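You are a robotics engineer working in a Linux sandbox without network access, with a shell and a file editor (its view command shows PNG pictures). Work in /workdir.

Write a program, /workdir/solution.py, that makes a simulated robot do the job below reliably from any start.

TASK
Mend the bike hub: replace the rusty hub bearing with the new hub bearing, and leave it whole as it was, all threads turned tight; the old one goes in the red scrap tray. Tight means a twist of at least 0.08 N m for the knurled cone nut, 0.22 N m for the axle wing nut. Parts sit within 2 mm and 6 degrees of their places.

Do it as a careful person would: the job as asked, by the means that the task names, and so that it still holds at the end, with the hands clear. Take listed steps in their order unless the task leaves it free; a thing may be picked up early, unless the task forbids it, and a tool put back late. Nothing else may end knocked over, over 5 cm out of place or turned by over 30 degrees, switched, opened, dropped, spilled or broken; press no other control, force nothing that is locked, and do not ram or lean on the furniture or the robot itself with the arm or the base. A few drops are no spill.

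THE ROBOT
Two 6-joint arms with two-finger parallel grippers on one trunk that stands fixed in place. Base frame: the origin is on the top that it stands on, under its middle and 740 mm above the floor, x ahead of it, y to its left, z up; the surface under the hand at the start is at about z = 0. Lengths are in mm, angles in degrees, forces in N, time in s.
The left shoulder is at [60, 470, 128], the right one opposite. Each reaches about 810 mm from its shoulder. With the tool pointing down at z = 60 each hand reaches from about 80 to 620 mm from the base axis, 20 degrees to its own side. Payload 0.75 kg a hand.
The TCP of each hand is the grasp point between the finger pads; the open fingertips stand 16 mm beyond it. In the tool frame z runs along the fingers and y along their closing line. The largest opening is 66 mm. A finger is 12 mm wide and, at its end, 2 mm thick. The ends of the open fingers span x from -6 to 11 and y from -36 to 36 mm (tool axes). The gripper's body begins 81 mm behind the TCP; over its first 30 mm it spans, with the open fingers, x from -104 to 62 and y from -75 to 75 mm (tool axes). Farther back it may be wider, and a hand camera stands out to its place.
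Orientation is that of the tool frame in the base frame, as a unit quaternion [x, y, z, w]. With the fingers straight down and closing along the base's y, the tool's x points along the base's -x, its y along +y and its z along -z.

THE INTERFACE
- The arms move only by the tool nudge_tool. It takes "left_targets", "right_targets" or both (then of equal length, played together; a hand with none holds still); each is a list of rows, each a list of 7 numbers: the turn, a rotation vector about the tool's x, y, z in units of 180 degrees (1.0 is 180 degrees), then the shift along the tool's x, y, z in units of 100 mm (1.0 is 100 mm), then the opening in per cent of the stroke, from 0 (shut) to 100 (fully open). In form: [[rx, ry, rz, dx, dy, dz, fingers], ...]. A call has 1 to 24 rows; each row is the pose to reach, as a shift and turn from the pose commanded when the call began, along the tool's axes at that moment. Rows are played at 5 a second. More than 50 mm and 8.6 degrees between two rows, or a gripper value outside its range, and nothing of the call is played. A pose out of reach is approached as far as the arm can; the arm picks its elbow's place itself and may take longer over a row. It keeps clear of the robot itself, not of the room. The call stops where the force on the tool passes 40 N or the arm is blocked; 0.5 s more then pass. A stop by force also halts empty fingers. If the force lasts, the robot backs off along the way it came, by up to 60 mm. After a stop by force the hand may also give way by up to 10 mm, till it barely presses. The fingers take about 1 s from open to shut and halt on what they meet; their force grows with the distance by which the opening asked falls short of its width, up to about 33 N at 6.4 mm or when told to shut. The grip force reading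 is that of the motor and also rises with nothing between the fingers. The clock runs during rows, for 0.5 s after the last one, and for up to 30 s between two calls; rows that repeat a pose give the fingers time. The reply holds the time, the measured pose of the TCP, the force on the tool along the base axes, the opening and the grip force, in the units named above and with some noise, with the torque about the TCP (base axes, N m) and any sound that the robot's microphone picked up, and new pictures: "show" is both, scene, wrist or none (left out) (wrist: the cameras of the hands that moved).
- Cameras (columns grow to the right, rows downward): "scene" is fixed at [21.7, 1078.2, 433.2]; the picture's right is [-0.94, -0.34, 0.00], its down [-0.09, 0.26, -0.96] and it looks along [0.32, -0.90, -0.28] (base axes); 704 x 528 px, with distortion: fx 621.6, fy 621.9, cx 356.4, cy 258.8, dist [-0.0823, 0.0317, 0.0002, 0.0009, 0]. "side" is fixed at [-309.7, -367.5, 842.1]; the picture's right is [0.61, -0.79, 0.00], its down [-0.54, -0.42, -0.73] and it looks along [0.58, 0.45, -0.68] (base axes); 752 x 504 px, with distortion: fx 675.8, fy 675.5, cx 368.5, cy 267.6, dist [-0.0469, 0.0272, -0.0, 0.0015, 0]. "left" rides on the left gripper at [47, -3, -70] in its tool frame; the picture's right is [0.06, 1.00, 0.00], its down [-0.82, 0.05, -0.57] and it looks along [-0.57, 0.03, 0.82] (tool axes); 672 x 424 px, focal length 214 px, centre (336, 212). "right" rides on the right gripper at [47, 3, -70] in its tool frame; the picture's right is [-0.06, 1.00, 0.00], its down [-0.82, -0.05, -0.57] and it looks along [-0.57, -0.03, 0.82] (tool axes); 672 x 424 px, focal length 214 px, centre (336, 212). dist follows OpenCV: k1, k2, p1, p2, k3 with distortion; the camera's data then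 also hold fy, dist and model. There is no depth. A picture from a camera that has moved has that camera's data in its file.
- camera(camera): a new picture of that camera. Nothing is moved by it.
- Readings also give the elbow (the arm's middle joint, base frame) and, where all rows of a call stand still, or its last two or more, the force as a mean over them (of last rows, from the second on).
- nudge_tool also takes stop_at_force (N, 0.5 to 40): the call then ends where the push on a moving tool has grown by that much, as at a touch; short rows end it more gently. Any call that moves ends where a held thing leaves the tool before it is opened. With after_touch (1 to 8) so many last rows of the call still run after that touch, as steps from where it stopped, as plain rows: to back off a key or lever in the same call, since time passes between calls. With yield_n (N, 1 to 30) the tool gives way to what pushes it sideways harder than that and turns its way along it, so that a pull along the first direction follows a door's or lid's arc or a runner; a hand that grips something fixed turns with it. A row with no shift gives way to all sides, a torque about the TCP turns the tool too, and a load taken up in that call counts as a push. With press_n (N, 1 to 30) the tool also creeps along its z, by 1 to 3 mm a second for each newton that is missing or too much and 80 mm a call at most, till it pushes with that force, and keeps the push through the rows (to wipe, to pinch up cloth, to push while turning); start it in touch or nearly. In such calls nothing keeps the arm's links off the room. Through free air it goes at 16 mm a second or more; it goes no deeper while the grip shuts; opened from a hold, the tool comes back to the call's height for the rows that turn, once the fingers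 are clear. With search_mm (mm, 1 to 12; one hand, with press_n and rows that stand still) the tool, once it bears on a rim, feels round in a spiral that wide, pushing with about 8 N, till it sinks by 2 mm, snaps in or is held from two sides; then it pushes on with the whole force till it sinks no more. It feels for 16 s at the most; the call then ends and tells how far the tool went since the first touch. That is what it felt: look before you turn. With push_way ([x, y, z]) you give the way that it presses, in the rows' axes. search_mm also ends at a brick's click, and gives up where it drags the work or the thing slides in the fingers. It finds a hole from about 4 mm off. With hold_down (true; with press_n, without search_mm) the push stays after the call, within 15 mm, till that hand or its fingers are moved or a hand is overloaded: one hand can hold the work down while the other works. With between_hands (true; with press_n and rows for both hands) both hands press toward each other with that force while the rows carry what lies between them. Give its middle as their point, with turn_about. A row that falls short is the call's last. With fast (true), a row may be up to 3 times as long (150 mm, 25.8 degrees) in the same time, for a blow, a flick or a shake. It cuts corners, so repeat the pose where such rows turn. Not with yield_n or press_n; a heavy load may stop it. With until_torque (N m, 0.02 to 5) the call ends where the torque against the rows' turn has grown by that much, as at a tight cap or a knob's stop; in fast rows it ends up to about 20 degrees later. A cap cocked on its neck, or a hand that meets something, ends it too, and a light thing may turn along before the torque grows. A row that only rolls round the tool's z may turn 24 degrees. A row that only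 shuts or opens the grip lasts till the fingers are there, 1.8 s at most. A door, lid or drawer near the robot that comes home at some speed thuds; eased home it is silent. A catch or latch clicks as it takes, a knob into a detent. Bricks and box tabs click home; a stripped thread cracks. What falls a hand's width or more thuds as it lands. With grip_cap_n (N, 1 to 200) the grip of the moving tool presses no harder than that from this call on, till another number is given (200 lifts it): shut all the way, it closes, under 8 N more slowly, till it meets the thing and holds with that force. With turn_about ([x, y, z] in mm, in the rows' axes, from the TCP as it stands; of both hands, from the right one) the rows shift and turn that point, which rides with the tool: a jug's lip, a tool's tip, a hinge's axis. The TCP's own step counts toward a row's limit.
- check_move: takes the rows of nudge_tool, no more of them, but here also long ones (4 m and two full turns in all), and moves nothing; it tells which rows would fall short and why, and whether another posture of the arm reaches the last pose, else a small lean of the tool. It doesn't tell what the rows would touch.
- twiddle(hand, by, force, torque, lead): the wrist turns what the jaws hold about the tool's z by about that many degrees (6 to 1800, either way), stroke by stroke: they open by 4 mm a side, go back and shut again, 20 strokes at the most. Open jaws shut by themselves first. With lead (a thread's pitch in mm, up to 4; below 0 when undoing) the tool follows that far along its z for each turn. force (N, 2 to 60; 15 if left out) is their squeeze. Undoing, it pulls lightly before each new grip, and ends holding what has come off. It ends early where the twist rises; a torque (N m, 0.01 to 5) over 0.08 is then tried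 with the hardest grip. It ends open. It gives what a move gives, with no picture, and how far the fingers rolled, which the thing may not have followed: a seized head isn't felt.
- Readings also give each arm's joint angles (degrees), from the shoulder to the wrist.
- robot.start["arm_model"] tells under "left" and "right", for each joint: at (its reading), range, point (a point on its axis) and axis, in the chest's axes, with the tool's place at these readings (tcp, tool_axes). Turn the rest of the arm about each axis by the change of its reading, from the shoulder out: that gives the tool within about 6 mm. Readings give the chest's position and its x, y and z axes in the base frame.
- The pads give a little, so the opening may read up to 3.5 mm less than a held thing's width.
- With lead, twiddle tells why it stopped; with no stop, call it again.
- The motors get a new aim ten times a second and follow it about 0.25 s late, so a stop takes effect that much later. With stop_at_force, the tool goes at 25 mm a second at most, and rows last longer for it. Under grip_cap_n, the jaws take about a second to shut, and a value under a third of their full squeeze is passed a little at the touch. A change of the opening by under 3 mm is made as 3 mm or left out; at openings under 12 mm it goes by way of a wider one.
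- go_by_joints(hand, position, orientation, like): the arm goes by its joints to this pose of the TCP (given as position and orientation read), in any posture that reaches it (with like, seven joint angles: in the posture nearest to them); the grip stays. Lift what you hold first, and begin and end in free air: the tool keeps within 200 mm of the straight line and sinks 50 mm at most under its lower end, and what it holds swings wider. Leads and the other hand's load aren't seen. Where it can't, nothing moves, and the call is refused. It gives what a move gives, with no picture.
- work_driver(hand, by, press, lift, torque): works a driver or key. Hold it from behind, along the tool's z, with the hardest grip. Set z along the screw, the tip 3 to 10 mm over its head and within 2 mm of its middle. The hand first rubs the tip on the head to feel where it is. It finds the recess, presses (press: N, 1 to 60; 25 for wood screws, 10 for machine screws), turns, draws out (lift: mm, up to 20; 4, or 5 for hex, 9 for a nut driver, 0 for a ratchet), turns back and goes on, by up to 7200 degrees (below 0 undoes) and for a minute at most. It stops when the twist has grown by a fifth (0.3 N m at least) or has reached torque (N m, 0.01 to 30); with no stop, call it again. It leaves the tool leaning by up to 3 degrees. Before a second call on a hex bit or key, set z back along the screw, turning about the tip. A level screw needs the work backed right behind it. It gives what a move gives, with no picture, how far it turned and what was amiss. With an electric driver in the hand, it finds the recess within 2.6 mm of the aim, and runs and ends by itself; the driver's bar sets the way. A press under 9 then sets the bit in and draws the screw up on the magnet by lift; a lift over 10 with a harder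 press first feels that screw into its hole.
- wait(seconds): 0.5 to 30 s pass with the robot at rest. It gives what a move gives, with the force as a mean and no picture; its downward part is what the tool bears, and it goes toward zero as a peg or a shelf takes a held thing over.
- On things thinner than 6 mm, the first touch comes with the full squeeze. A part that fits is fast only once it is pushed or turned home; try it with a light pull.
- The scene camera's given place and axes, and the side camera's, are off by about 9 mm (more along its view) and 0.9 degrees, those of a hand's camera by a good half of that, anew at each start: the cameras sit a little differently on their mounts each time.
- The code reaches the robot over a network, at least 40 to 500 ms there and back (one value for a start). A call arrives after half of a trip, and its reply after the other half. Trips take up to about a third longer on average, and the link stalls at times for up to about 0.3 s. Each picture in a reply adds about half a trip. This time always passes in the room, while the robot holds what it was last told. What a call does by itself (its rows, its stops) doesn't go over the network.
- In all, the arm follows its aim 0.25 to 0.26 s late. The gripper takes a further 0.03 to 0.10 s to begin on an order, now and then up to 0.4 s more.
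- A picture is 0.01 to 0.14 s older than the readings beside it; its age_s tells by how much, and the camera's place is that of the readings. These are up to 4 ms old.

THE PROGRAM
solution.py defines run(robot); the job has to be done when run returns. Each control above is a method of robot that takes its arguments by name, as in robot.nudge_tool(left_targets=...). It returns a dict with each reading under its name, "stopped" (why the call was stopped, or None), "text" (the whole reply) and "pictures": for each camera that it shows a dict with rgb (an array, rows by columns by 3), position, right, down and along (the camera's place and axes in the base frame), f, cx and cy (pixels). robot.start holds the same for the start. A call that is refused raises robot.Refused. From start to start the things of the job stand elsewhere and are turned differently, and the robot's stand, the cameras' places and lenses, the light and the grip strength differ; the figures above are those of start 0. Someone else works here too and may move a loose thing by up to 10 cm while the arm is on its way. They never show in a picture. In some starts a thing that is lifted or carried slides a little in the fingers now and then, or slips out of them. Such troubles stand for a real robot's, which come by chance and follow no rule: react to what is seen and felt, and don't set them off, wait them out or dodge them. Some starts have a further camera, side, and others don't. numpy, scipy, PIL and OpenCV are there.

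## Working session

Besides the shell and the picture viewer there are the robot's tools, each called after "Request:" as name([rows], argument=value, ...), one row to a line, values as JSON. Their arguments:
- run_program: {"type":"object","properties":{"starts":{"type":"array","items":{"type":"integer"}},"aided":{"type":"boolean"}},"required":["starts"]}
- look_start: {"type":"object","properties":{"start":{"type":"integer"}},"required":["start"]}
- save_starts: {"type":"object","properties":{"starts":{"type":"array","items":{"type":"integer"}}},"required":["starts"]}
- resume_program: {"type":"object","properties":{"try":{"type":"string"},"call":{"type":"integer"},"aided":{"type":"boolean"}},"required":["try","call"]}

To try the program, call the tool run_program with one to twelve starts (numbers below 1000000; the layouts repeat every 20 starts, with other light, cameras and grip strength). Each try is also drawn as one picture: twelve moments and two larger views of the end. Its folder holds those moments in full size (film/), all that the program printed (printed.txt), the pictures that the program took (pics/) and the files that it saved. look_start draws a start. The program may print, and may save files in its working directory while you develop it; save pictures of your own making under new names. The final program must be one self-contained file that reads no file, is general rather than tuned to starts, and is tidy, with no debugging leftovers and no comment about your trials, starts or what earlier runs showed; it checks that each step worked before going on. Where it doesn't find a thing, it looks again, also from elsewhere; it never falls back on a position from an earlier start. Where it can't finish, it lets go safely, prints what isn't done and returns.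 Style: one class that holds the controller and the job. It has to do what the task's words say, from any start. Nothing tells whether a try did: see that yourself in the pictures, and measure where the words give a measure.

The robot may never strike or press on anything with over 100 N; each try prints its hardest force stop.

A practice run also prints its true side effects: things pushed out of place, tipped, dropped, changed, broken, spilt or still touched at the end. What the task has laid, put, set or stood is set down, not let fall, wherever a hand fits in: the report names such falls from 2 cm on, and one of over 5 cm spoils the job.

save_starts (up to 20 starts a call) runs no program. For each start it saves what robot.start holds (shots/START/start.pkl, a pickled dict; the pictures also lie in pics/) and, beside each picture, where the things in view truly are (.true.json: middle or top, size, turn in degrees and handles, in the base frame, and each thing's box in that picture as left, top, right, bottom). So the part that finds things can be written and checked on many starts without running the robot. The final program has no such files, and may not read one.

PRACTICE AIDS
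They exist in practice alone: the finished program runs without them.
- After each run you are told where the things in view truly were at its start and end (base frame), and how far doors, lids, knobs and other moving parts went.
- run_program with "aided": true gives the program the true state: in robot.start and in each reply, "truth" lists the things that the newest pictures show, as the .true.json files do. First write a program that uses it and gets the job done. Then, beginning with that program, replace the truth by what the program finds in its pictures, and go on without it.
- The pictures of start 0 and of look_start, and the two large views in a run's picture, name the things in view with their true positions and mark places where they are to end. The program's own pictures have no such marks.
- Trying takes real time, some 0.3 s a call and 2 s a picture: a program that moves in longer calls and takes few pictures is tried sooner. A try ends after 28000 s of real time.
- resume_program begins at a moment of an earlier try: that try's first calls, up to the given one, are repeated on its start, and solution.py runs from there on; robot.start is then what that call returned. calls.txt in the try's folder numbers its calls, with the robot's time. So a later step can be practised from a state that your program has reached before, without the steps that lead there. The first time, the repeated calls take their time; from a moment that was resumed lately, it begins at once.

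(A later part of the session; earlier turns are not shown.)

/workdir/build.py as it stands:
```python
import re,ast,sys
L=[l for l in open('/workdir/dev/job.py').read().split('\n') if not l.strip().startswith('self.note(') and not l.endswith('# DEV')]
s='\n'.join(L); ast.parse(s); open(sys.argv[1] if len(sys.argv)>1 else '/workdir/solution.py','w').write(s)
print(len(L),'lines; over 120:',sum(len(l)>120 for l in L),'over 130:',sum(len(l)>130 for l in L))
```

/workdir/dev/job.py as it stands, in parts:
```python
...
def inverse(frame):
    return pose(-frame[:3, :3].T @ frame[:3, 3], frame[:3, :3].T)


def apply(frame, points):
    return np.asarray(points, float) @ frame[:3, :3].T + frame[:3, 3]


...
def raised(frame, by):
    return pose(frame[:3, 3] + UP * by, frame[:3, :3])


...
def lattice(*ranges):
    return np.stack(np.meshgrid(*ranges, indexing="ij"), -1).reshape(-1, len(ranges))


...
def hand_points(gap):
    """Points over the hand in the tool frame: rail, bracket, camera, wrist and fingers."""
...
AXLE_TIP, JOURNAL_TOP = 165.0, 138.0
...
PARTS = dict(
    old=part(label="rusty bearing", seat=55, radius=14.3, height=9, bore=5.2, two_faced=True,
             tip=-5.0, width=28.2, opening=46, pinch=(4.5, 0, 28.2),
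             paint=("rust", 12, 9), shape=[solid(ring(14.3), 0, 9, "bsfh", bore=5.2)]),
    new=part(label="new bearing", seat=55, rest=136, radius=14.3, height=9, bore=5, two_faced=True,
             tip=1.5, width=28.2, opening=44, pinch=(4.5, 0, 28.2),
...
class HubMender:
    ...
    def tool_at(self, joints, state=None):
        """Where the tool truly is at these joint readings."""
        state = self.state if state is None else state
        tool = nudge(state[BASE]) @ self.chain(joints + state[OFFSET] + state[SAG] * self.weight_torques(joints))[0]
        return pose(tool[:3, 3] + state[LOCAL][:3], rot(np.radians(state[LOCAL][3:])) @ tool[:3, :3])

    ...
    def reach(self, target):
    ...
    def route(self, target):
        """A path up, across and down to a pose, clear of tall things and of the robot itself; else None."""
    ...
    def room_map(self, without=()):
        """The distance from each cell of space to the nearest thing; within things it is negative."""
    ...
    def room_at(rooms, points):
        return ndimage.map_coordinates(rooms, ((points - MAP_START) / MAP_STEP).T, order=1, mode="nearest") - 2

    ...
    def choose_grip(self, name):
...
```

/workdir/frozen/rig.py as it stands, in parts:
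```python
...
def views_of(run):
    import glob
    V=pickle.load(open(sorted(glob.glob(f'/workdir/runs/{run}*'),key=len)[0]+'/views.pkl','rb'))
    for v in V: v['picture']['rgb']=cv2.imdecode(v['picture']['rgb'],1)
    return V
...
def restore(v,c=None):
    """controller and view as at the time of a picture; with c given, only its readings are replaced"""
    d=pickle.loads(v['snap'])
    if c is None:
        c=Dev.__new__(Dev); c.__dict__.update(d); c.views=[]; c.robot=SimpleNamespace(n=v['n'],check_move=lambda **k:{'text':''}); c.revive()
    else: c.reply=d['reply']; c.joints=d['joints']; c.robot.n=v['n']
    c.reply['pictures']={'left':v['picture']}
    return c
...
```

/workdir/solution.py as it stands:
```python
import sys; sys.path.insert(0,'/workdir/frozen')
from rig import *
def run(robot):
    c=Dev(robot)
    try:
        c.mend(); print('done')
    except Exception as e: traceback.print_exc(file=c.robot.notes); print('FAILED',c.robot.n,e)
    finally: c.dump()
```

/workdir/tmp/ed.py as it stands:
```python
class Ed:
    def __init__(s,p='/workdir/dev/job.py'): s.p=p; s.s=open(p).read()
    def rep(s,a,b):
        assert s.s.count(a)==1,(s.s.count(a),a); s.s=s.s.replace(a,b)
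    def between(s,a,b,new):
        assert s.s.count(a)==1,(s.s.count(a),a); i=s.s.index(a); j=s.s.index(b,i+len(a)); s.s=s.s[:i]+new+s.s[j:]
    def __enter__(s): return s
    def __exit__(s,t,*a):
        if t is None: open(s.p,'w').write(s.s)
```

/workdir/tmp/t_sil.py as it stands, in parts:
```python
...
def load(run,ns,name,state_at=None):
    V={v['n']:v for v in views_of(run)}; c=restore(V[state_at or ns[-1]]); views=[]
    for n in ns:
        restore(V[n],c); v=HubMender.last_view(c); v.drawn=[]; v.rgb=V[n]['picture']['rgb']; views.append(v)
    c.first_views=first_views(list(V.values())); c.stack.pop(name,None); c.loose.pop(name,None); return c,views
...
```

```bash
cd /workdir && awk -F'[][]' '$2>=706' runs/053_start142/notes.txt | grep -E "MARK|TROUBLE|grip |set down|identified|seat" | cut -c1-140 | head -70; sed -n '579,581p;650,651p' runs/053_start142/trace.txt | sed -E 's/ M=\[[^]]*\]//' | cut -c1-210
```

```text
[706] set down shell [125.99 -79.39  -0.44] 0.48 [-0.7, -14.1, 7.9]
[722] identified shell [-113.27  -61.91   36.  ] 0.00 0.34 0.33
[734] identified shell [110.48 -84.46  28.2 ] 90.00 0.25 0.26
[752] identified shell [109.85 -84.3   28.2 ] 90.00 0.19 0.29
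[761] TROUBLE shell the hub shell is out of reach
[824] identified shell [109.98 -84.4   28.2 ] 90.00 0.28 0.25
[834] identified shell [-90.32 452.52  28.2 ] 90.00 0.21 0.18
[834] MARK install shell 834 t 1489.50 wall 1768 cpu 133
[865] grip shell turning -18.68 35.00 55.00 9.26
[889] set down shell [117.31 -78.23   3.63] 11.55 [-3.3, 11.6, 4.3]
[894] grip shell usual 30.23 0.00 0.00 24.73
[923] seat shell 56.64
[923] MARK install sprocket 923 t 1606.50 wall 1959 cpu 146
[924] grip sprocket usual -157.03 0.00 0.00 23.05
[950] seat sprocket 117.25
[950] MARK install cone 950 t 1652.80 wall 2024 cpu 148
[951] grip cone usual -75.04 0.00 0.00 54.16
[1021] seat cone 130.85
[1021] MARK install spacer 1021 t 1800.60 wall 2211 cpu 151
[1022] grip spacer usual -59.93 0.00 0.00 19.75
[1039] TROUBLE spacer stopped in row 8 (left hand): the held thing left the tool; the commanded pose is now the measured one
[1049] identified spacer [273.8   61.72  10.75] 90.00 0.38 0.44
[1049] MARK install spacer 1049 t 1854.80 wall 2269 cpu 155
[1049] grip spacer turning -142.37 15.00 90.00 17.18
[1068] set down spacer [257.42   5.82   7.4 ] 44.31 [-2.2, 6.2, 8.2]
[1072] grip spacer usual 39.04 0.00 0.00 29.21
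[1073] TROUBLE spacer the arm touched something
[1092] identified spacer [255.58   0.9    6.26] 0.00 0.45 0.74
[1092] MARK install spacer 1092 t 1958.50 wall 2387 cpu 163
[1092] grip spacer usual 90.00 0.00 0.00 21.32
[1118] seat spacer 143.96
[1118] MARK install wing 1118 t 2005.80 wall 2449 cpu 165
[1119] grip wing usual 60.84 0.00 0.00 29.74
[1136] TROUBLE wing the wing nut has shifted in the fingers
[1137] MARK install wing 1137 t 2041.50 wall 2493 cpu 167
[1145] set down wing [ 60.73 177.56   3.48] 0.16 [-0.8, 5.2, 20.5]
[1149] grip wing usual 29.43 0.00 0.00 22.68
[1280] seat wing 156.28
579 check_move {'stopped': None, 'text': 'every row is in reach', 'every row is in reach': '', 'pictures': {}}
580 check_move {'stopped': None, 'text': 'every row is in reach', 'every row is in reach': '', 'pictures': {}}
581 nudge_tool t=1052.4 w=1269 {'left_targets': 21} p=[120.7, 73.6, 148.9] F=[4.5, -12.2, 3.3] gap=54.9,0.4 q=[71.3, 38.3, 0.0, 60.8, 25.0, 124.0, 29.3] ['stopped in row 20 (left hand): the force on the tool pa
650 nudge_tool t=1198.0 w=1424 {'left_targets': 24} p=[51.6, 122.4, 190.7] F=[-2.4, 14.0, -4.1] gap=54.9,0.0 q=[80.3, 23.2, 0.0, 76.6, 22.9, 120.8, -21.1] []
651 nudge_tool t=1200.1 w=1426 {'left_targets': 11} p=[113.2, 97.6, 147.8] F=[0.9, -4.1, 0.6] gap=55.2,0.5 q=[71.1, 33.0, 0.0, 70.6, 24.2, 120.5, 2.8] ['stopped in row 7 (left hand): the force on the tool passe
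```

View /workdir/runs/053_start142/film.png

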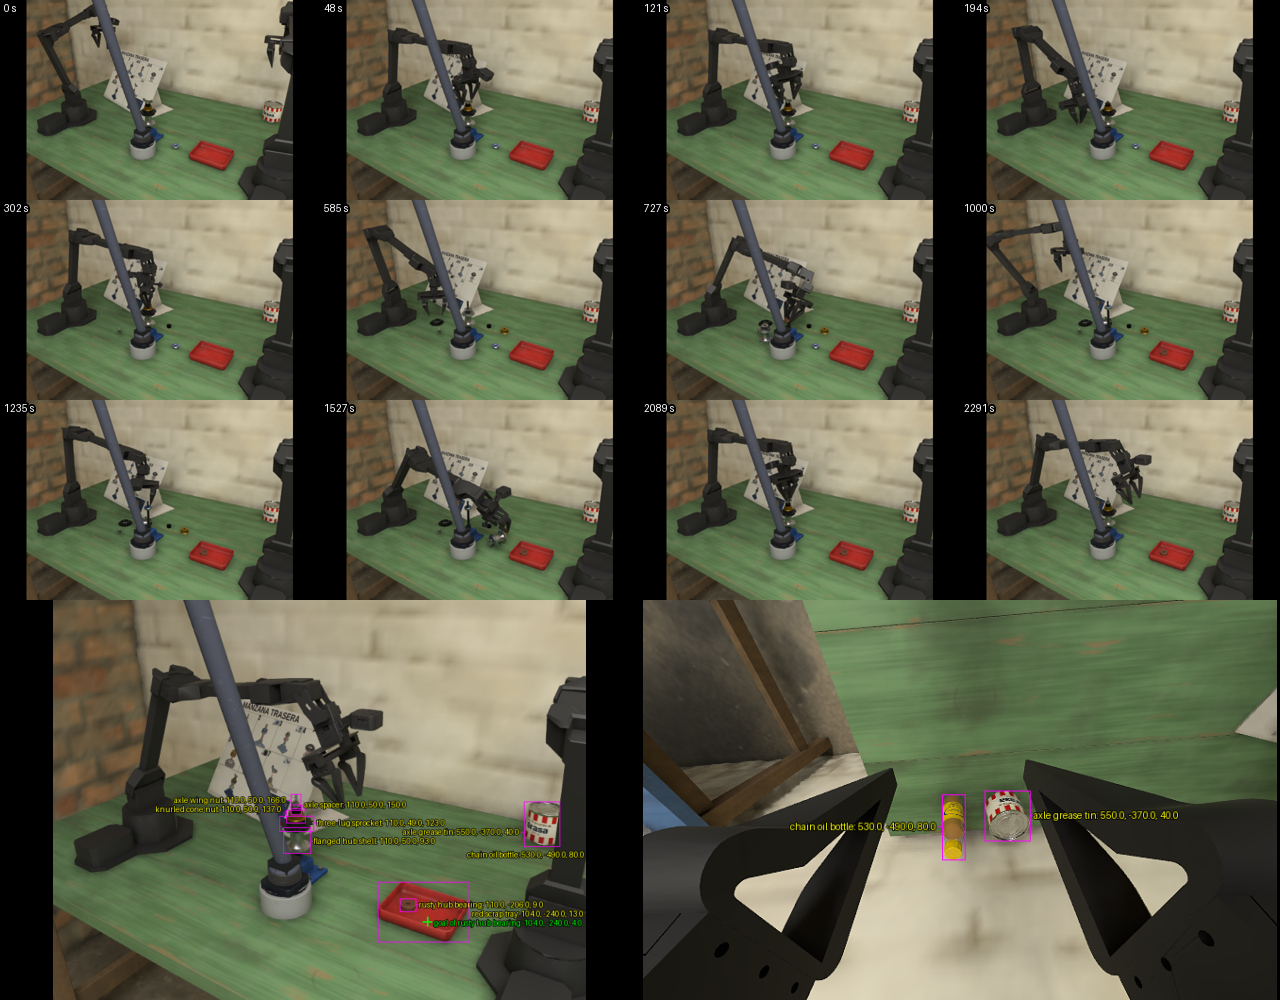

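```bash
cd /workdir && cat > tmp/e25.py <<'EOF'
import sys; sys.path.insert(0,'/workdir/tmp')
from ed import Ed
with Ed() as e:
    e.rep('tip=54.4, width=40.3, opening=55,','tip=54.8, width=40.3, opening=50,')
    e.rep('goal = min(low + 24, JOURNAL_TOP - 3)','goal = min(low + 24, JOURNAL_TOP - 5)')
    e.rep('while self.stack[name] < JOURNAL_TOP - 13:','while self.stack[name] < JOURNAL_TOP - 14:')
    e.rep('''        points.append(lattice((back, front), np.outer((-1, 1), (gap / 2, gap / 2 + thick)).ravel(), (z,)))
''','''        across = np.outer((-1, 1), gap / 2 + np.linspace(0, thick, 3)).ravel()
        points.append(lattice(np.linspace(back, front, 3), across, (z,)))
''')
    e.rep('''        this = PARTS[self.held]
        tipping =''','''        this, points = PARTS[self.held], hand_points(self.gap)
        behind_fingers = points[:, 2] < -60
        tipping =''')
    e.rep('hand = apply(leaning @ inverse(self.grasp), hand_points(self.gap))','hand = apply(leaning @ inverse(self.grasp), points)')
    e.rep('if hand[:-40, 2].min() > 6','if hand[behind_fingers, 2].min() > 6')
EOF
python3 tmp/e25.py && python3 build.py && python3 tmp/lint.py solution.py && python3 - <<'EOF'
import sys; sys.path.insert(0,'dev')
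from rig import *
p=hand_points(55); print(len(p),(p[:,2]>=-60).sum())
V=views_of('053_start142')
for n in (578,647):
    v=[v for v in V if v['n']<=n][-1]; c=restore(v)
    d=pickle.load(open(f'runs/053_start142/mark_{n}.pkl','rb')); c.loose=d['loose']; c.failures=d['failures']; c.choose_grip('shell')
EOF
timeout 300 python3 tmp/t_cov.py 20 | head -3; grep -nE "note|DEV|drawn|pickle|open\(|truth" solution.py; cp solution.py tmp/solution_054.py
```

```text
2037 lines; over 120: 0 over 130: 0
unused function run
unused function __init__
never read []
unknown attrs []
420 90
[578] grip shell usual -38.16 52.00 38.00 12.96
[647] grip shell usual -38.16 52.00 38.00 9.16
Counter({'usual': 48, 'turning': 45, 'rough': 25, 'NONE': 2}) time 0.5321257412433624 3.09564471244812
start104 spacer 0 [289, 170] 91 377 NONE 0.0
start106 spacer 90 [280, 55] 59 469 NONE 0.0
952:        """Checks that a part is the top one on the axle, between two heights, and notes its height and turn."""
1171:        """Checks whether the part stands upright on the table near a place; if so, notes where."""
1455:        self.note_grasp(frame)
1457:    def note_grasp(self, frame):
1639:            self.note_grasp(self.on_axle(name))
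```

```bash
cd /workdir && python3 - <<'EOF'
import sys; sys.path.insert(0,'dev')
from rig import *
V=views_of('053_start142'); log=pickle.load(open('runs/053_start142/log.pkl','rb'))
for n,m in ((578,581),(647,651),(679,0)):
    v=[v for v in V if v['n']<=n][-1]; c=restore(v)
    d=pickle.load(open(f'runs/053_start142/mark_{n}.pkl','rb')); c.loose=d['loose']; c.failures=d['failures']; g=c.choose_grip('shell')
    t=c.loose['shell']@g.tool; print('target',t[:3,3],'z axis',t[:3,2],'x axis',t[:3,0],'axle',c.axle)
    rooms=c.room_map(['shell']); P=hand_points(50)
    if m: print([r for k,_,_,r in log if k==m][0]['text'].split('\n')[-3:])
    for j in c.route(raised(t,35))[-7:]+[c.reach(t)]:
        T=c.tool_at(j); Q=apply(T,P); r=c.room_at(rooms,Q); print('  ',T[:3,3],'%.0f'%r.min(),P[r.argmin()],Q[r.argmin()], 'axle in tool',apply(inverse(T),[*c.axle,165]))
EOF
```

```text
[578] grip shell usual -38.16 52.00 38.00 12.96
target [177.66  85.16  34.01] z axis [-0.62  0.49 -0.62] x axis [-0.48  0.38  0.79] axle [109.39  49.76]
['chest axes: [[1.0, 0.0, 0.0], [0.0, 1.0, 0.0], [0.0, 0.0, 1.0]]', 'stops so far: 1, the hardest at 47 N', 'stopped in row 20 (left hand): the force on the tool passed its limit at 47 N (the readings are from after the stop); the commanded pose is now the measured one']
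   [107.95  79.08 163.54] -4 [ -8. -34.   2.] [ 98.68  50.79 145.17] axle in tool [ -9.08 -22.09 -17.13]
   [116.89  78.64 157.72] -8 [ -8. -34.   2.] [104.89  50.74 140.37] axle in tool [  0.91 -23.98 -19.17]
   [128.92  78.88 144.34] -11 [  1.5 -34.    2. ] [107.68  54.14 134.38] axle in tool [ 17.41 -27.97 -23.89]
   [143.5   79.97 138.42] -4 [ 11. -34.   2.] [114.94  58.41 137.86] axle in tool [ 30.19 -38.74 -19.24]
   [159.99  82.05 105.38] 8 [ 14. -40. -12.] [133.8   49.62 119.62] axle in tool [ 61.63 -50.33 -28.75]
   [177.65  85.15  98.2 ] 13 [ 28.  76. -62.] [249.46 125.38 158.44] axle in tool [ 72.22 -69.99 -16.06]
   [177.66  85.16  69.01] 13 [ 28.  76. -62.] [249.47 125.38 129.25] axle in tool [ 95.23 -70.   -34.03]
   [177.66  85.16  34.01] 13 [ 28.  76. -62.] [249.47 125.39  94.25] axle in tool [122.81 -70.01 -55.58]
[647] grip shell usual -38.16 52.00 38.00 9.16
target [179.83  88.68  34.01] z axis [-0.62  0.49 -0.62] x axis [-0.48  0.38  0.79] axle [109.39  49.76]
['chest axes: [[1.0, 0.0, 0.0], [0.0, 1.0, 0.0], [0.0, 0.0, 1.0]]', 'stops so far: 2, the hardest at 47 N', 'stopped in row 7 (left hand): the force on the tool passed its limit at 40 N (the readings are from after the stop); the commanded pose is now the measured one']
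   [105.29  98.51 162.36] 17 [-21. -25. -30.] [ 99.51  57.16 177.28] axle in tool [-35.02 -14.71 -30.95]
   [119.84  94.88 128.94] -7 [-21. -37. -30.] [107.54  46.8  144.66] axle in tool [ -4.97 -40.03 -42.64]
   [134.61  92.06 144.94] 1 [-13. -40. -12.] [112.31  55.12 152.1 ] axle in tool [ -6.29 -48.2  -21.55]
   [149.57  90.08 114.01] 4 [  0.5 -40.  -12. ] [126.3   58.38 128.08] axle in tool [ 29.21 -63.84 -30.2 ]
   [164.66  88.94 106.21] 15 [ 14. -40. -12.] [138.51  60.73 127.67] axle in tool [ 49.77 -70.84 -23.47]
   [179.82  88.67  98.2 ] 9 [ 28.  76. -62.] [251.63 128.9  158.44] axle in tool [ 71.94 -74.1  -16.42]
   [179.83  88.67  69.01] 9 [ 28.  76. -62.] [251.64 128.9  129.25] axle in tool [ 94.94 -74.11 -34.4 ]
   [179.83  88.68  34.01] 9 [ 28.  76. -62.] [251.64 128.9   94.25] axle in tool [122.52 -74.11 -55.94]
[679] grip shell usual -35.66 52.00 38.00 7.24
target [178.5   88.24  34.01] z axis [-0.64  0.46 -0.62] x axis [-0.5   0.36  0.79] axle [109.39  49.76]
   [140.04  92.97 215.  ] 22 [-42.  76. -62.] [219.88 125.61 277.79] axle in tool [ -0.12 -64.45  33.94]
   [146.21  91.32 186.77] 24 [-24.5  76.  -62. ] [218.96 124.19 248.8 ] axle in tool [ 10.79 -57.3   12.5 ]
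   [153.08  89.92 168.4 ] 17 [  3. -28.  16.] [130.93  74.17 150.78] axle in tool [ 21.22 -55.45   2.73]
   [160.72  88.86 164.31] 20 [ 10.5  76.  -62. ] [223.66 126.86 230.09] axle in tool [ 24.58 -59.27   6.85]
   [169.18  88.26 133.09] 15 [ 28.  76. -62.] [230.13 131.2  202.7 ] axle in tool [ 46.75 -62.12  -5.43]
   [178.49  88.23  98.2 ] 7 [ 28.  76. -62.] [248.48 131.55 158.44] axle in tool [ 73.4  -71.53 -14.55]
   [178.5   88.24  69.01] 7 [ 28.  76. -62.] [248.49 131.56 129.25] axle in tool [ 96.4  -71.54 -32.52]
   [178.5   88.24  34.01] 7 [ 28.  76. -62.] [248.49 131.56  94.25] axle in tool [123.98 -71.55 -54.07]
```

```bash
cd /workdir; wc -l solution.py; cmp solution.py tmp/solution_054.py && echo same; grep -n "def " solution.py | wc -l
```

```text
2036 solution.py
same
189
```

```bash
cd /workdir; grep -n "def route" -A75 dev/job.py | head -220; grep -n "def tall_room" -A25 dev/job.py; grep -n "def climb" -A30 dev/job.py
```

```text
726:    def route(self, target):
727-        """A path up, across and down to a pose, clear of tall things and of the robot itself; else None."""
728-        end, choices = self.reach(target), []
729-        for high in self.cruise_height() + np.array([0, 50, 110]) if end is not None else ():
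730-            up, down = self.climb(self.joints, high), self.climb(end, high)
731-            dense = [self.chain(joints)[0] for joints in np.linspace(up[-1], down[-1], 9)]
732-            steps = np.array([miss_of(*pair) for pair in zip(dense, dense[1:])]) / [36, 36, 36, 7.5, 7.5, 7.5]
733-            count = int(8 * np.linalg.norm(steps.reshape(-1, 3), axis=1).max()) + 1
734-            for bow in (0, 12, -12):
735-                way = np.linspace(up[-1], down[-1], count + 1)
736-                way[:, 0] += bow * np.sin(np.linspace(0, np.pi, count + 1))
737-                across = [self.climb(joints, high)[-1] for joints in way[1:-1]]
738-                room = [self.tall_room(joints) for joints in [up[-1], down[-1]] + across]
739-                choices.append((min(min(room) - min(*room[:2], 25), -3), up[1:] + across + down[::-1]))
740-                if choices[-1][0] == -3 and self.allowed(choices[-1][1]):
741-                    return choices[-1][1]
742-        tight = sorted((choice for choice in choices if choice[0] < -3), key=lambda choice: -choice[0])
743-        return next((path for _, path in tight if self.allowed(path)), None)
744-
745-    def tall_room(self, joints):
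746-        """How far the hand is from the tall things on the table."""
747-        if self.fixed_rooms is None:
748-            return np.inf
749-        points = apply(self.tool_at(joints), hand_points(66))
750-        return self.room_at(self.fixed_rooms, points[points[:, 2] < MAP_STEP[2] * MAP_SIZE[2]]).min(initial=np.inf)
751-
752-    def arm_room(self, joints):
753-        """How far the arm's links are from the tall things on the table."""
754-        pivots = self.chain(joints)[1]
755-        points = np.linspace(pivots[[1, 2]], pivots[[2, 4]], 9).reshape(-1, 3)
756-        low = (points[:, 2] < 340) & (np.linalg.norm(points[:, :2] - pivots[0, :2], axis=1) > 150)
757-        return self.room_at(self.fixed_rooms, points[low]).min(initial=np.inf)
758-
759-    def allowed(self, path):
760-        """Asks the robot whether it would follow a path that comes near its trunk or its shoulder."""
761-        places = np.array([self.tool_at(joints)[:2, 3] for joints in path])
762-        if min(np.linalg.norm(places - post, axis=1).min() for post in (0, self.pivots[0][:2])) > 190:
763-            return True
764-        rows = self.rows(path[::-(len(path) // 24 + 1)][::-1], unwrapped=True)
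765-        return "short" not in self.robot.check_move(left_targets=rows)["text"]
766-
767-    def travel(self, target, opening=None):
768-        path = self.route(target)
769-        if path is None:
770-            raise RuntimeError("a pose is out of reach")
771-        self.aimed = self.joints.copy()
772-        self.follow(path, opening=opening)
773-
774-    def look_down_on(self, place, side=0.0, height=250.0):
775-        """A view of a place on the table, from as nearly above it as the arm reaches; else None."""
776-        heading = self.outward(place) + side
777-        poses = [pose(polar(-back, heading, height) + [*place, 0], hand_turn(heading, tilt))
778-                 for tilt, back in ((0, 0), (15, 85), (25, 150), (35, 220))]
779-        for above in sorted(poses, key=self.stretch):
780-            joints = self.reach(above)
781-            if joints is not None and self.tall_room(joints) > 10 and self.route(above):
782-                self.travel(above, None if self.held else 66)
783-                return self.look()
784-        return None
785-
786-    def settle(self, target, within=1.0, height=1.0, tries=6):
787-        """Creeps onto a pose in single steps, each time with the fewest joints that will do."""
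788-        scale = np.array([within, within, height, 0.8, 0.8, 1.5])
789-        for attempt in range(tries + 1):
790-            miss = miss_of(self.tool, target) / scale
791-            self.aimed = self.joints.copy()
792-            if max(np.hypot(*miss[:2]), *np.abs(miss[2:])) < 1 + 0.12 * attempt:
793-                return True
794-            if attempt == tries:
795-                return False
796-            slopes, choices = self.jacobian(self.joints) / scale[:, None], []
797-            lead = self.order - self.bias - self.joints
798-            for chosen in lattice(*[(0, 1)] * 6)[1:]:
799-                change = np.linalg.lstsq(slopes * chosen, miss, rcond=None)[0] * chosen
800-                reverses = change * lead < np.abs(change) * self.slack / 2
801-                doubt = slopes * chosen * np.where(reverses, 0.05 + 0.2 * self.slack, 0.05)
745:    def tall_room(self, joints):
746-        """How far the hand is from the tall things on the table."""
747-        if self.fixed_rooms is None:
748-            return np.inf
749-        points = apply(self.tool_at(joints), hand_points(66))
750-        return self.room_at(self.fixed_rooms, points[points[:, 2] < MAP_STEP[2] * MAP_SIZE[2]]).min(initial=np.inf)
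751-
752-    def arm_room(self, joints):
753-        """How far the arm's links are from the tall things on the table."""
754-        pivots = self.chain(joints)[1]
755-        points = np.linspace(pivots[[1, 2]], pivots[[2, 4]], 9).reshape(-1, 3)
756-        low = (points[:, 2] < 340) & (np.linalg.norm(points[:, :2] - pivots[0, :2], axis=1) > 150)
757-        return self.room_at(self.fixed_rooms, points[low]).min(initial=np.inf)
758-
759-    def allowed(self, path):
760-        """Asks the robot whether it would follow a path that comes near its trunk or its shoulder."""
761-        places = np.array([self.tool_at(joints)[:2, 3] for joints in path])
762-        if min(np.linalg.norm(places - post, axis=1).min() for post in (0, self.pivots[0][:2])) > 190:
763-            return True
764-        rows = self.rows(path[::-(len(path) // 24 + 1)][::-1], unwrapped=True)
765-        return "short" not in self.robot.check_move(left_targets=rows)["text"]
766-
767-    def travel(self, target, opening=None):
768-        path = self.route(target)
769-        if path is None:
770-            raise RuntimeError("a pose is out of reach")
715:    def climb(self, joints, height, pace=30.0):
716-        """Joint angles straight up from a posture to a height, or as far toward it as the arm reaches."""
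717-        path, frame = [joints], self.tool_at(joints)
718-        rise = height - frame[2, 3]
719-        for by in np.linspace(0, rise, int(rise / pace) + 2)[1:] if rise > 4 else ():
720-            joints = self.solve(raised(frame, by), path[-1])
721-            if joints is None:
722-                break
723-            path.append(joints)
724-        return path
725-
726-    def route(self, target):
727-        """A path up, across and down to a pose, clear of tall things and of the robot itself; else None."""
728-        end, choices = self.reach(target), []
729-        for high in self.cruise_height() + np.array([0, 50, 110]) if end is not None else ():
730-            up, down = self.climb(self.joints, high), self.climb(end, high)
731-            dense = [self.chain(joints)[0] for joints in np.linspace(up[-1], down[-1], 9)]
732-            steps = np.array([miss_of(*pair) for pair in zip(dense, dense[1:])]) / [36, 36, 36, 7.5, 7.5, 7.5]
733-            count = int(8 * np.linalg.norm(steps.reshape(-1, 3), axis=1).max()) + 1
734-            for bow in (0, 12, -12):
735-                way = np.linspace(up[-1], down[-1], count + 1)
736-                way[:, 0] += bow * np.sin(np.linspace(0, np.pi, count + 1))
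737-                across = [self.climb(joints, high)[-1] for joints in way[1:-1]]
738-                room = [self.tall_room(joints) for joints in [up[-1], down[-1]] + across]
739-                choices.append((min(min(room) - min(*room[:2], 25), -3), up[1:] + across + down[::-1]))
740-                if choices[-1][0] == -3 and self.allowed(choices[-1][1]):
741-                    return choices[-1][1]
742-        tight = sorted((choice for choice in choices if choice[0] < -3), key=lambda choice: -choice[0])
743-        return next((path for _, path in tight if self.allowed(path)), None)
744-
745-    def tall_room(self, joints):
```

```bash
cd /workdir; sed -n 1,330p solution.py
```

```text
"""Replaces the bearing of a bike hub that stands upright on its axle.

The left arm does all the work. Its hand camera fits edge models of the parts to find them and, with a
Kalman filter, to calibrate the arm at the hub. Lengths are in mm, angles in degrees.
"""
import re
from types import SimpleNamespace

import cv2
import numpy as np
from scipy import ndimage
from scipy.spatial.transform import Rotation

# ---------------------------------------------------------------- rigid motions

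UP = np.array([0.0, 0.0, 1.0])
FINGERS_DOWN = np.diag([-1.0, 1.0, -1.0])


def rot(vector):
    return cv2.Rodrigues(np.asarray(vector, float))[0]


def rotvec(matrix):
    return Rotation.from_matrix(matrix[:3, :3]).as_rotvec()


def pose(place=(0, 0, 0), turn=None):
    frame = np.eye(4)
    frame[:3, 3] = place
    if turn is not None:
        frame[:3, :3] = turn
    return frame


def inverse(frame):
    return pose(-frame[:3, :3].T @ frame[:3, 3], frame[:3, :3].T)


def apply(frame, points):
    return np.asarray(points, float) @ frame[:3, :3].T + frame[:3, 3]


def nudge(step):
    """A small motion: a shift and a rotation vector."""
    return pose(step[:3], rot(np.radians(step[3:6])))


def step_of(frame):
    return np.r_[frame[:3, 3], np.degrees(rotvec(frame))]


def miss_of(frame, target):
    return np.r_[target[:3, 3] - frame[:3, 3], np.degrees(rotvec(target[:3, :3] @ frame[:3, :3].T))]


def spin(degrees):
    return rot(UP * np.radians(degrees))


def upright(x=0.0, y=0.0, z=0.0, turn=0.0):
    return pose((x, y, z), spin(turn))


def raised(frame, by):
    return pose(frame[:3, 3] + UP * by, frame[:3, :3])


def hand_turn(heading, tilt=0.0):
    """Fingers down, then swung by `tilt` toward `heading`; the camera looks along `heading`."""
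    return spin(heading) @ rot([0, -np.radians(tilt), 0]) @ FINGERS_DOWN


def turn_of(frame):
    """The turn of a part, or the heading of the hand."""
    return np.degrees(np.arctan2(-frame[0, 1], frame[1, 1]))


def tilt_of(frame):
    return np.degrees(np.arccos(min(abs(frame[2, 2]), 1)))


def lean_of(frame):
    """How far a part is from standing upright."""
    return np.degrees(np.arccos(np.clip(frame[2, 2], -1, 1)))


def wrap(angle, period=360.0):
    return (angle + period / 2) % period - period / 2


def unit(vectors):
    return vectors / (np.linalg.norm(vectors, axis=-1, keepdims=True) + 1e-12)


def lattice(*ranges):
    return np.stack(np.meshgrid(*ranges, indexing="ij"), -1).reshape(-1, len(ranges))


def around(reach, step):
    return np.arange(-int(reach / step), int(reach / step) + 1) * float(step)


def flat_grid(reach, step):
    return lattice(around(reach, step), around(reach, step), [0])


# ---------------------------------------------------------------- shapes

def polar(radius, degrees, height):
    angle = np.radians(degrees)
    return np.stack(np.broadcast_arrays(radius * np.cos(angle), radius * np.sin(angle), height), -1)


def ring(radius, count=48, centre=(0, 0)):
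    return polar(radius, np.arange(count) * 360 / count, 0)[:, :2] + centre


def oblong(half_x, half_y, centre=(0, 0)):
    return np.array([[1, 1], [-1, 1], [-1, -1], [1, -1]]) * [half_x, half_y] + np.array(centre, float)


def toothed(count, root, tip, root_share, tip_share):
    share = np.tile([-root_share, -tip_share, tip_share, root_share], count)
    angles = (np.repeat(np.arange(count), 4) + share) * 360 / count
    return polar(np.tile([root, tip, tip, root], count), angles, 0)[:, :2]


def along_outline(outline, pieces, phase):
    side = np.roll(outline, -1, 0) - outline
    share = (np.arange(pieces) + phase) / pieces
    points = outline[:, None] + side[:, None] * share[:, None]
    return points.reshape(-1, outline.shape[1]), np.repeat(side, pieces, 0)


def solid(outline, low, high, edges="", pieces=1, taper=1.0, bore=0.0):
    """An upright prism or cone. `edges` names those that show: t top, f far top, b near bottom,
    s sides, h bore."""
    centre = outline.mean(0)
    dense = along_outline(outline, max(1, 256 // len(outline)), 0)[0] - centre
    angle = np.arctan2(dense[:, 1], dense[:, 0])
    order = np.argsort(angle)
    corners = np.vstack([np.insert(outline, 2, low, 1), np.insert(centre + (outline - centre) * taper, 2, high, 1)])
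    return dict(outline=outline, low=low, high=high, edges=edges, pieces=pieces, taper=taper, bore=bore,
                centre=centre, angle=angle[order], reach=np.hypot(*dense[order].T), corners=corners)


def lumps_of(shape):
    """The corners of each of a shape's bodies."""
    return [body["corners"] for body in shape if "corners" in body]


def wire(corners, pieces, closed=True):
    """Edges without a body, through points in space."""
    points, sides = along_outline(np.array(corners, float), pieces, 0.5)
    count = len(points) if closed else -pieces
    return dict(points=points[:count], sides=sides[:count])


def moved(shape, turn, height):
    """The shape turned about its axis and raised."""
    frame = upright(0, 0, height, turn)
    return [dict(points=apply(frame, body["points"]), sides=body["sides"] @ frame[:3, :3].T) if "points" in body else
            solid(body["outline"] @ frame[:2, :2].T, body["low"] + height, body["high"] + height,
                  body["edges"], body["pieces"], body["taper"], body["bore"]) for body in shape]


def body_edges(body, eye):
    """Points on the edges of a body, their directions and whether they face the eye."""
    if "points" in body:
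        return [(body["points"], body["sides"], np.ones(len(body["points"]), bool))]
    found = []
    centre, low, high = body["centre"], body["low"], body["high"]
    radius = body["reach"].max()
    slope = radius * (body["taper"] - 1) / (high - low)
    for kind in body["edges"]:
        if kind == "s":
            away, count = eye[:2] - centre, body["pieces"] * 4
            half = np.arccos(np.clip((radius + slope * (eye[2] - low)) / (np.hypot(*away) + 1e-9), -1, 1))
            height = low + (high - low) * (np.arange(count) + 0.5) / count
            for angle in np.degrees(np.arctan2(away[1], away[0]) + np.array([half, -half])):
                points = polar(radius + slope * (height - low), angle, height) + [*centre, 0]
                found.append((points, np.tile(polar(slope, angle, 1), (count, 1)), np.full(count, half > 0.2)))
            continue
        height = low if kind == "b" else high
        outline = centre + (body["outline"] - centre) * (1 if kind == "b" else body["taper"])
        if kind == "h":
            outline = ring(body["bore"], 32)
        points, sides = along_outline(outline, body["pieces"] if len(outline) not in (32, 48) else 1, 0.5)
        facing = ((eye[:2] - points) * unit(sides[:, ::-1] * [1, -1])).sum(1) > slope * (eye[2] - height)
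        shown = {"b": facing, "f": ~facing}.get(kind, np.ones(len(points), bool))
        found.append((np.c_[points, np.full(len(points), height)], np.c_[sides, np.zeros(len(points))], shown))
    return found


def hidden(shape, points, eye, grow=-0.35):
    """Which points the shape hides from the eye; all in the shape's frame."""
    blocked = np.zeros(len(points), bool)
    for body in (body for body in shape if "low" in body):
        low, high = body["low"], body["high"]
        height = np.linspace(low + 0.05, high - 0.05, int((high - low) / 2) + 2)
        share = (height - points[:, 2:]) / (eye[2] - points[:, 2:] + 1e-9)
        cut = points[:, None, :2] + share[..., None] * (eye[:2] - points[:, None, :2]) - body["centre"]
        radius = np.hypot(cut[..., 0], cut[..., 1])
        reach = np.interp(np.arctan2(cut[..., 1], cut[..., 0]), body["angle"], body["reach"])
        reach = reach * (1 + (body["taper"] - 1) * (height - low) / (high - low))
        walled = (radius > body["bore"] - grow) | (body["bore"] == 0)
        blocked |= ((share > 0) & (share < 1) & (radius < reach + grow) & walled).any(1)
    return blocked


def shape_edges(shape, eye):
    found = [edge for body in shape for edge in body_edges(body, eye)]
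    points, sides, shown = (np.concatenate(column) for column in zip(*found))
    points, sides = points[shown], unit(sides[shown])
    shown = ~hidden(shape, points, eye)
    return points[shown], sides[shown]


def finger_edges(gap):
    """The straight outlines of both fingertips in the tool frame."""
    lines = [((8.0, 1.34, 16), (13.5, 13.95, -12), 20), ((7.5, 0, 16), (-1.9, -0.1, 16), 10),
             ((-1.9, -0.1, 16), (-14.9, 3.5, -20), 20)]
    points, sides = [], []
    for side in (-1, 1):
        for start, end, count in lines:
            way = np.subtract(end, start)
            points.append((start + way * np.linspace(0.12, 0.88, count)[:, None] + [0, gap / 2, 0]) * [1, side, 1])
            sides.append(np.tile(way * [1, side, 1], (count, 1)))
    return np.vstack(points), unit(np.vstack(sides))


def hand_points(gap):
    """Points over the hand in the tool frame: rail, bracket, camera, wrist and fingers."""
    boxes = [(-42, 28, 76, -62, -102), (-106, -40, 25, -92, -140), (30, 64, 16, -64, -98), (-35, 35, 35, -110, -240)]
    points = [lattice(np.linspace(back, front, 5), np.linspace(-side, side, side // 9 + 2), np.linspace(near, far, 3))
              for back, front, side, near, far in boxes]
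    sections = [(16, -3, 9, 3), (2, -8, 11, 9), (-12, -13, 14, 15), (-30, -21, 18, 24), (-48, -29, 22, 34)]
    for z, back, front, thick in sections:
        across = np.outer((-1, 1), gap / 2 + np.linspace(0, thick, 3)).ravel()
        points.append(lattice(np.linspace(back, front, 3), across, (z,)))
    return np.vstack(points)


# ---------------------------------------------------------------- the hub

AXLE_TIP, JOURNAL_TOP = 165.0, 138.0
FOOT = [solid(oblong(35, 54.8), 0, 8, "fb", 20), solid(oblong(19.8, 27.3), 8, 33.3),
        *(solid(ring(6.3, 6, centre), 8, 12.8, "t", 2) for centre in oblong(23, 43))]
AXLE = [solid(ring(4.7), 55, 128, "s", 4), solid(ring(5), 128, 138), solid(ring(3.7), 138, 163.5, "s", 3),
        solid(ring(3.7), 163.5, AXLE_TIP, "f", taper=0.8)]
STAND = FOOT + [solid(ring(8.8), 33.3, 55)] + AXLE
PLATE_PAINT = [wire(np.c_[oblong(*half), [8] * 4], 8) for half in ((32, 52), (13, 38), (28, 32))]
CONE_PAINT = [wire(polar(radius, np.arange(0, 360, 15), height), 1) for radius, height in ((17.5, 131.3), (13, 144))]
SHELL = [solid(ring(20.2), 0, 5), solid(ring(28.2), 5, 8.1, "t"), solid(ring(14), 8.1, 49.6),
         solid(ring(28.2), 49.6, 52.65, "t"), solid(ring(20.2), 52.65, 60), solid(ring(14.15), 60, 72, "th", bore=5.4)]
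RIBS = [wire(corners, pieces, closed=False) for middle in (90, 210, 330) for corners, pieces in (
    *((polar(np.array([14.2, 16, 16]), middle + end, np.array([71.5, 71.5, 61])), 4) for end in (-37, 37)),
    *((polar(radius, middle + np.linspace(-33, 33, 13), 72.05), 1) for radius in (14.2, 15.9)))]
SPROCKET = [solid(toothed(16, 29.06, 34.45, 0.34, 0.05), 0, 3.5, "fb", 2, bore=17.13),
            solid(ring(21.8), 3.5, 12, "th", bore=17.13)]
LUGS = [wire(polar(np.array([17.2, 14.6]), middle + side * np.array([11, 13]), 12), 6, closed=False)
        for middle in (30, 150, 270) for side in (-1, 1)]
WING_BODY = solid(ring(8.63), 0, 10.3, "th", taper=0.915, bore=4.15)
WINGS = [body for side in (-1, 1) for body in (
    wire(np.array([(7.4, 2.2, 10.3), (17.85, 2.2, 19), (17.85, -2.2, 19), (7.4, -2.2, 10.3)]) * [side, 1, 1], 5),
    solid(oblong(2.5, 2.2, (side * 10.5, 0)), 3, 10.8), solid(oblong(5, 2.2, (side * 18, 0)), 8, 15))]
WING_SECTION = [(5, 8.3), (17.85, 19), (23, 12.9), (8, 0.4)]
WING_LUMPS = [np.array([(x * side, y, z) for x, z in WING_SECTION for y in (-2.2, 2.2)]) for side in (-1, 1)]


def part(**figures):
    """A part of the hub.

    On the axle: seat is its height there, rest is where it is let go, shoulders are where it may catch going down.
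    In the hand: tip is the height of the fingertips over its bottom, width and opening are the finger gaps on it
    and round it, neck is how much narrower it is above that grip, leeway is how far it may slide and still be
    mounted, grips is the first of the headings that suit it and their step, and pinch is the height, offset and
    width of the grip that turns it over.
    On the table: leans are the angles at which it can lie, and a two_faced part is the same either way up.
    In pictures: paint is the colour, radius and height of a ring on its top, girth is its thickest radius, shape
    and plain are its edge models with and without what depends on its turn, lumps are its convex pieces, and
    turn_steps are the spans and steps in which its turn is sought.
    A nut also has a pitch, the height of entry into the thread, the hand's stroke and the twist to tighten it with.
    """
    plain = figures.get("plain", figures["shape"])
    usual = dict(rest=figures["seat"], shoulders=(AXLE_TIP,), grips=(0, 15), leans=(0, 90), girth=figures["radius"],
                 plain=plain, lumps=lumps_of(plain), middle=UP * figures["height"] / 2, turn_steps=(),
                 neck=0.0, leeway=4.5, two_faced=False, winged=False, dark=False, pitch=0.0, entry=0.0)
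    return SimpleNamespace(**(usual | figures))


PARTS = dict(
    old=part(label="rusty bearing", seat=55, radius=14.3, height=9, bore=5.2, two_faced=True,
             tip=-5.0, width=28.2, opening=46, pinch=(4.5, 0, 28.2),
             paint=("rust", 12, 9), shape=[solid(ring(14.3), 0, 9, "bsfh", bore=5.2)]),
    new=part(label="new bearing", seat=55, rest=136, radius=14.3, height=9, bore=5, two_faced=True,
             tip=1.5, width=28.2, opening=44, pinch=(4.5, 0, 28.2),
             paint=("blue", 10.1, 9),
             shape=[solid(ring(14.3), 0, 8.9, bore=5), solid(ring(11.95), 8.9, 9, "th", bore=8.23)]),
    shell=part(label="hub shell", seat=57, radius=28.2, height=72, bore=5.4, leans=(0, 90, 180),
               tip=54.8, width=40.3, opening=50, neck=7.1, leeway=13, grips=(30, 60), pinch=(6.5, 0, 53),
               paint=("grey", 10, 72), girth=34, shape=SHELL + RIBS, plain=SHELL, turn_steps=((120, 3),)),
    sprocket=part(label="sprocket", seat=117, shoulders=(129,), radius=34.5, height=12, bore=17, leans=(0, 180),
                  tip=4.8, width=41.8, opening=58, pinch=(3.5, 24.5, 20),
                  paint=("grey", 19.5, 12), dark=True, shape=SPROCKET + LUGS, turn_steps=((22.5, 2.5), (360, 22.5)),
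                  plain=[solid(ring(34.5), 0, 3.5, bore=17.13), solid(ring(21.8), 3.5, 12, bore=17.13)],
                  lumps=lumps_of([solid(ring(32), 0, 3.5), SPROCKET[1]])),
    cone=part(label="cone nut", seat=129, shoulders=(AXLE_TIP, 138), radius=19.7, height=15, bore=5.1,
              leans=(0, 111, 180), tip=4.8, width=28.8, opening=44, pinch=(2.5, 0, 38.5),
              paint=("gold", 10, 15),
              shape=[solid(ring(19.72), 0, 2.2, "fb"), solid(ring(14.85), 2.2, 15, "th", bore=5.14)],
              pitch=1.0, entry=135, stroke=320, twist=0.24),
    spacer=part(label="spacer", seat=144, radius=10.8, height=12, bore=4.5, two_faced=True,
                tip=1.6, width=20.4, opening=38, pinch=(6, 0, 20.4),
                paint=("grey", 7.8, 12), dark=True, shape=[solid(ring(10.75), 0, 12, "bsf", bore=4.5)]),
    wing=part(label="wing nut", seat=156, radius=23, height=19, bore=4.1, leans=(0, 98, 120, 180), winged=True,
              tip=2.5, width=15.2, opening=60, grips=(0, 180), pinch=(13, 0, 44.5),
              paint=("grey", 6, 10.3), girth=11, shape=[WING_BODY] + WINGS, plain=[WING_BODY],
              lumps=[WING_BODY["corners"]] + WING_LUMPS, turn_steps=((180, 5),),
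              pitch=1.25, entry=163.6, stroke=180, twist=0.42))
BEARINGS = ["old", "new"]
OVER_BEARING = ["shell", "sprocket", "cone", "spacer", "wing"]
TRAY = SimpleNamespace(half=np.array([70, 55]), rim=25, floor=4)

# ---------------------------------------------------------------- pictures


def project(view, points):
    """Pixels of points given in the camera's frame."""
```

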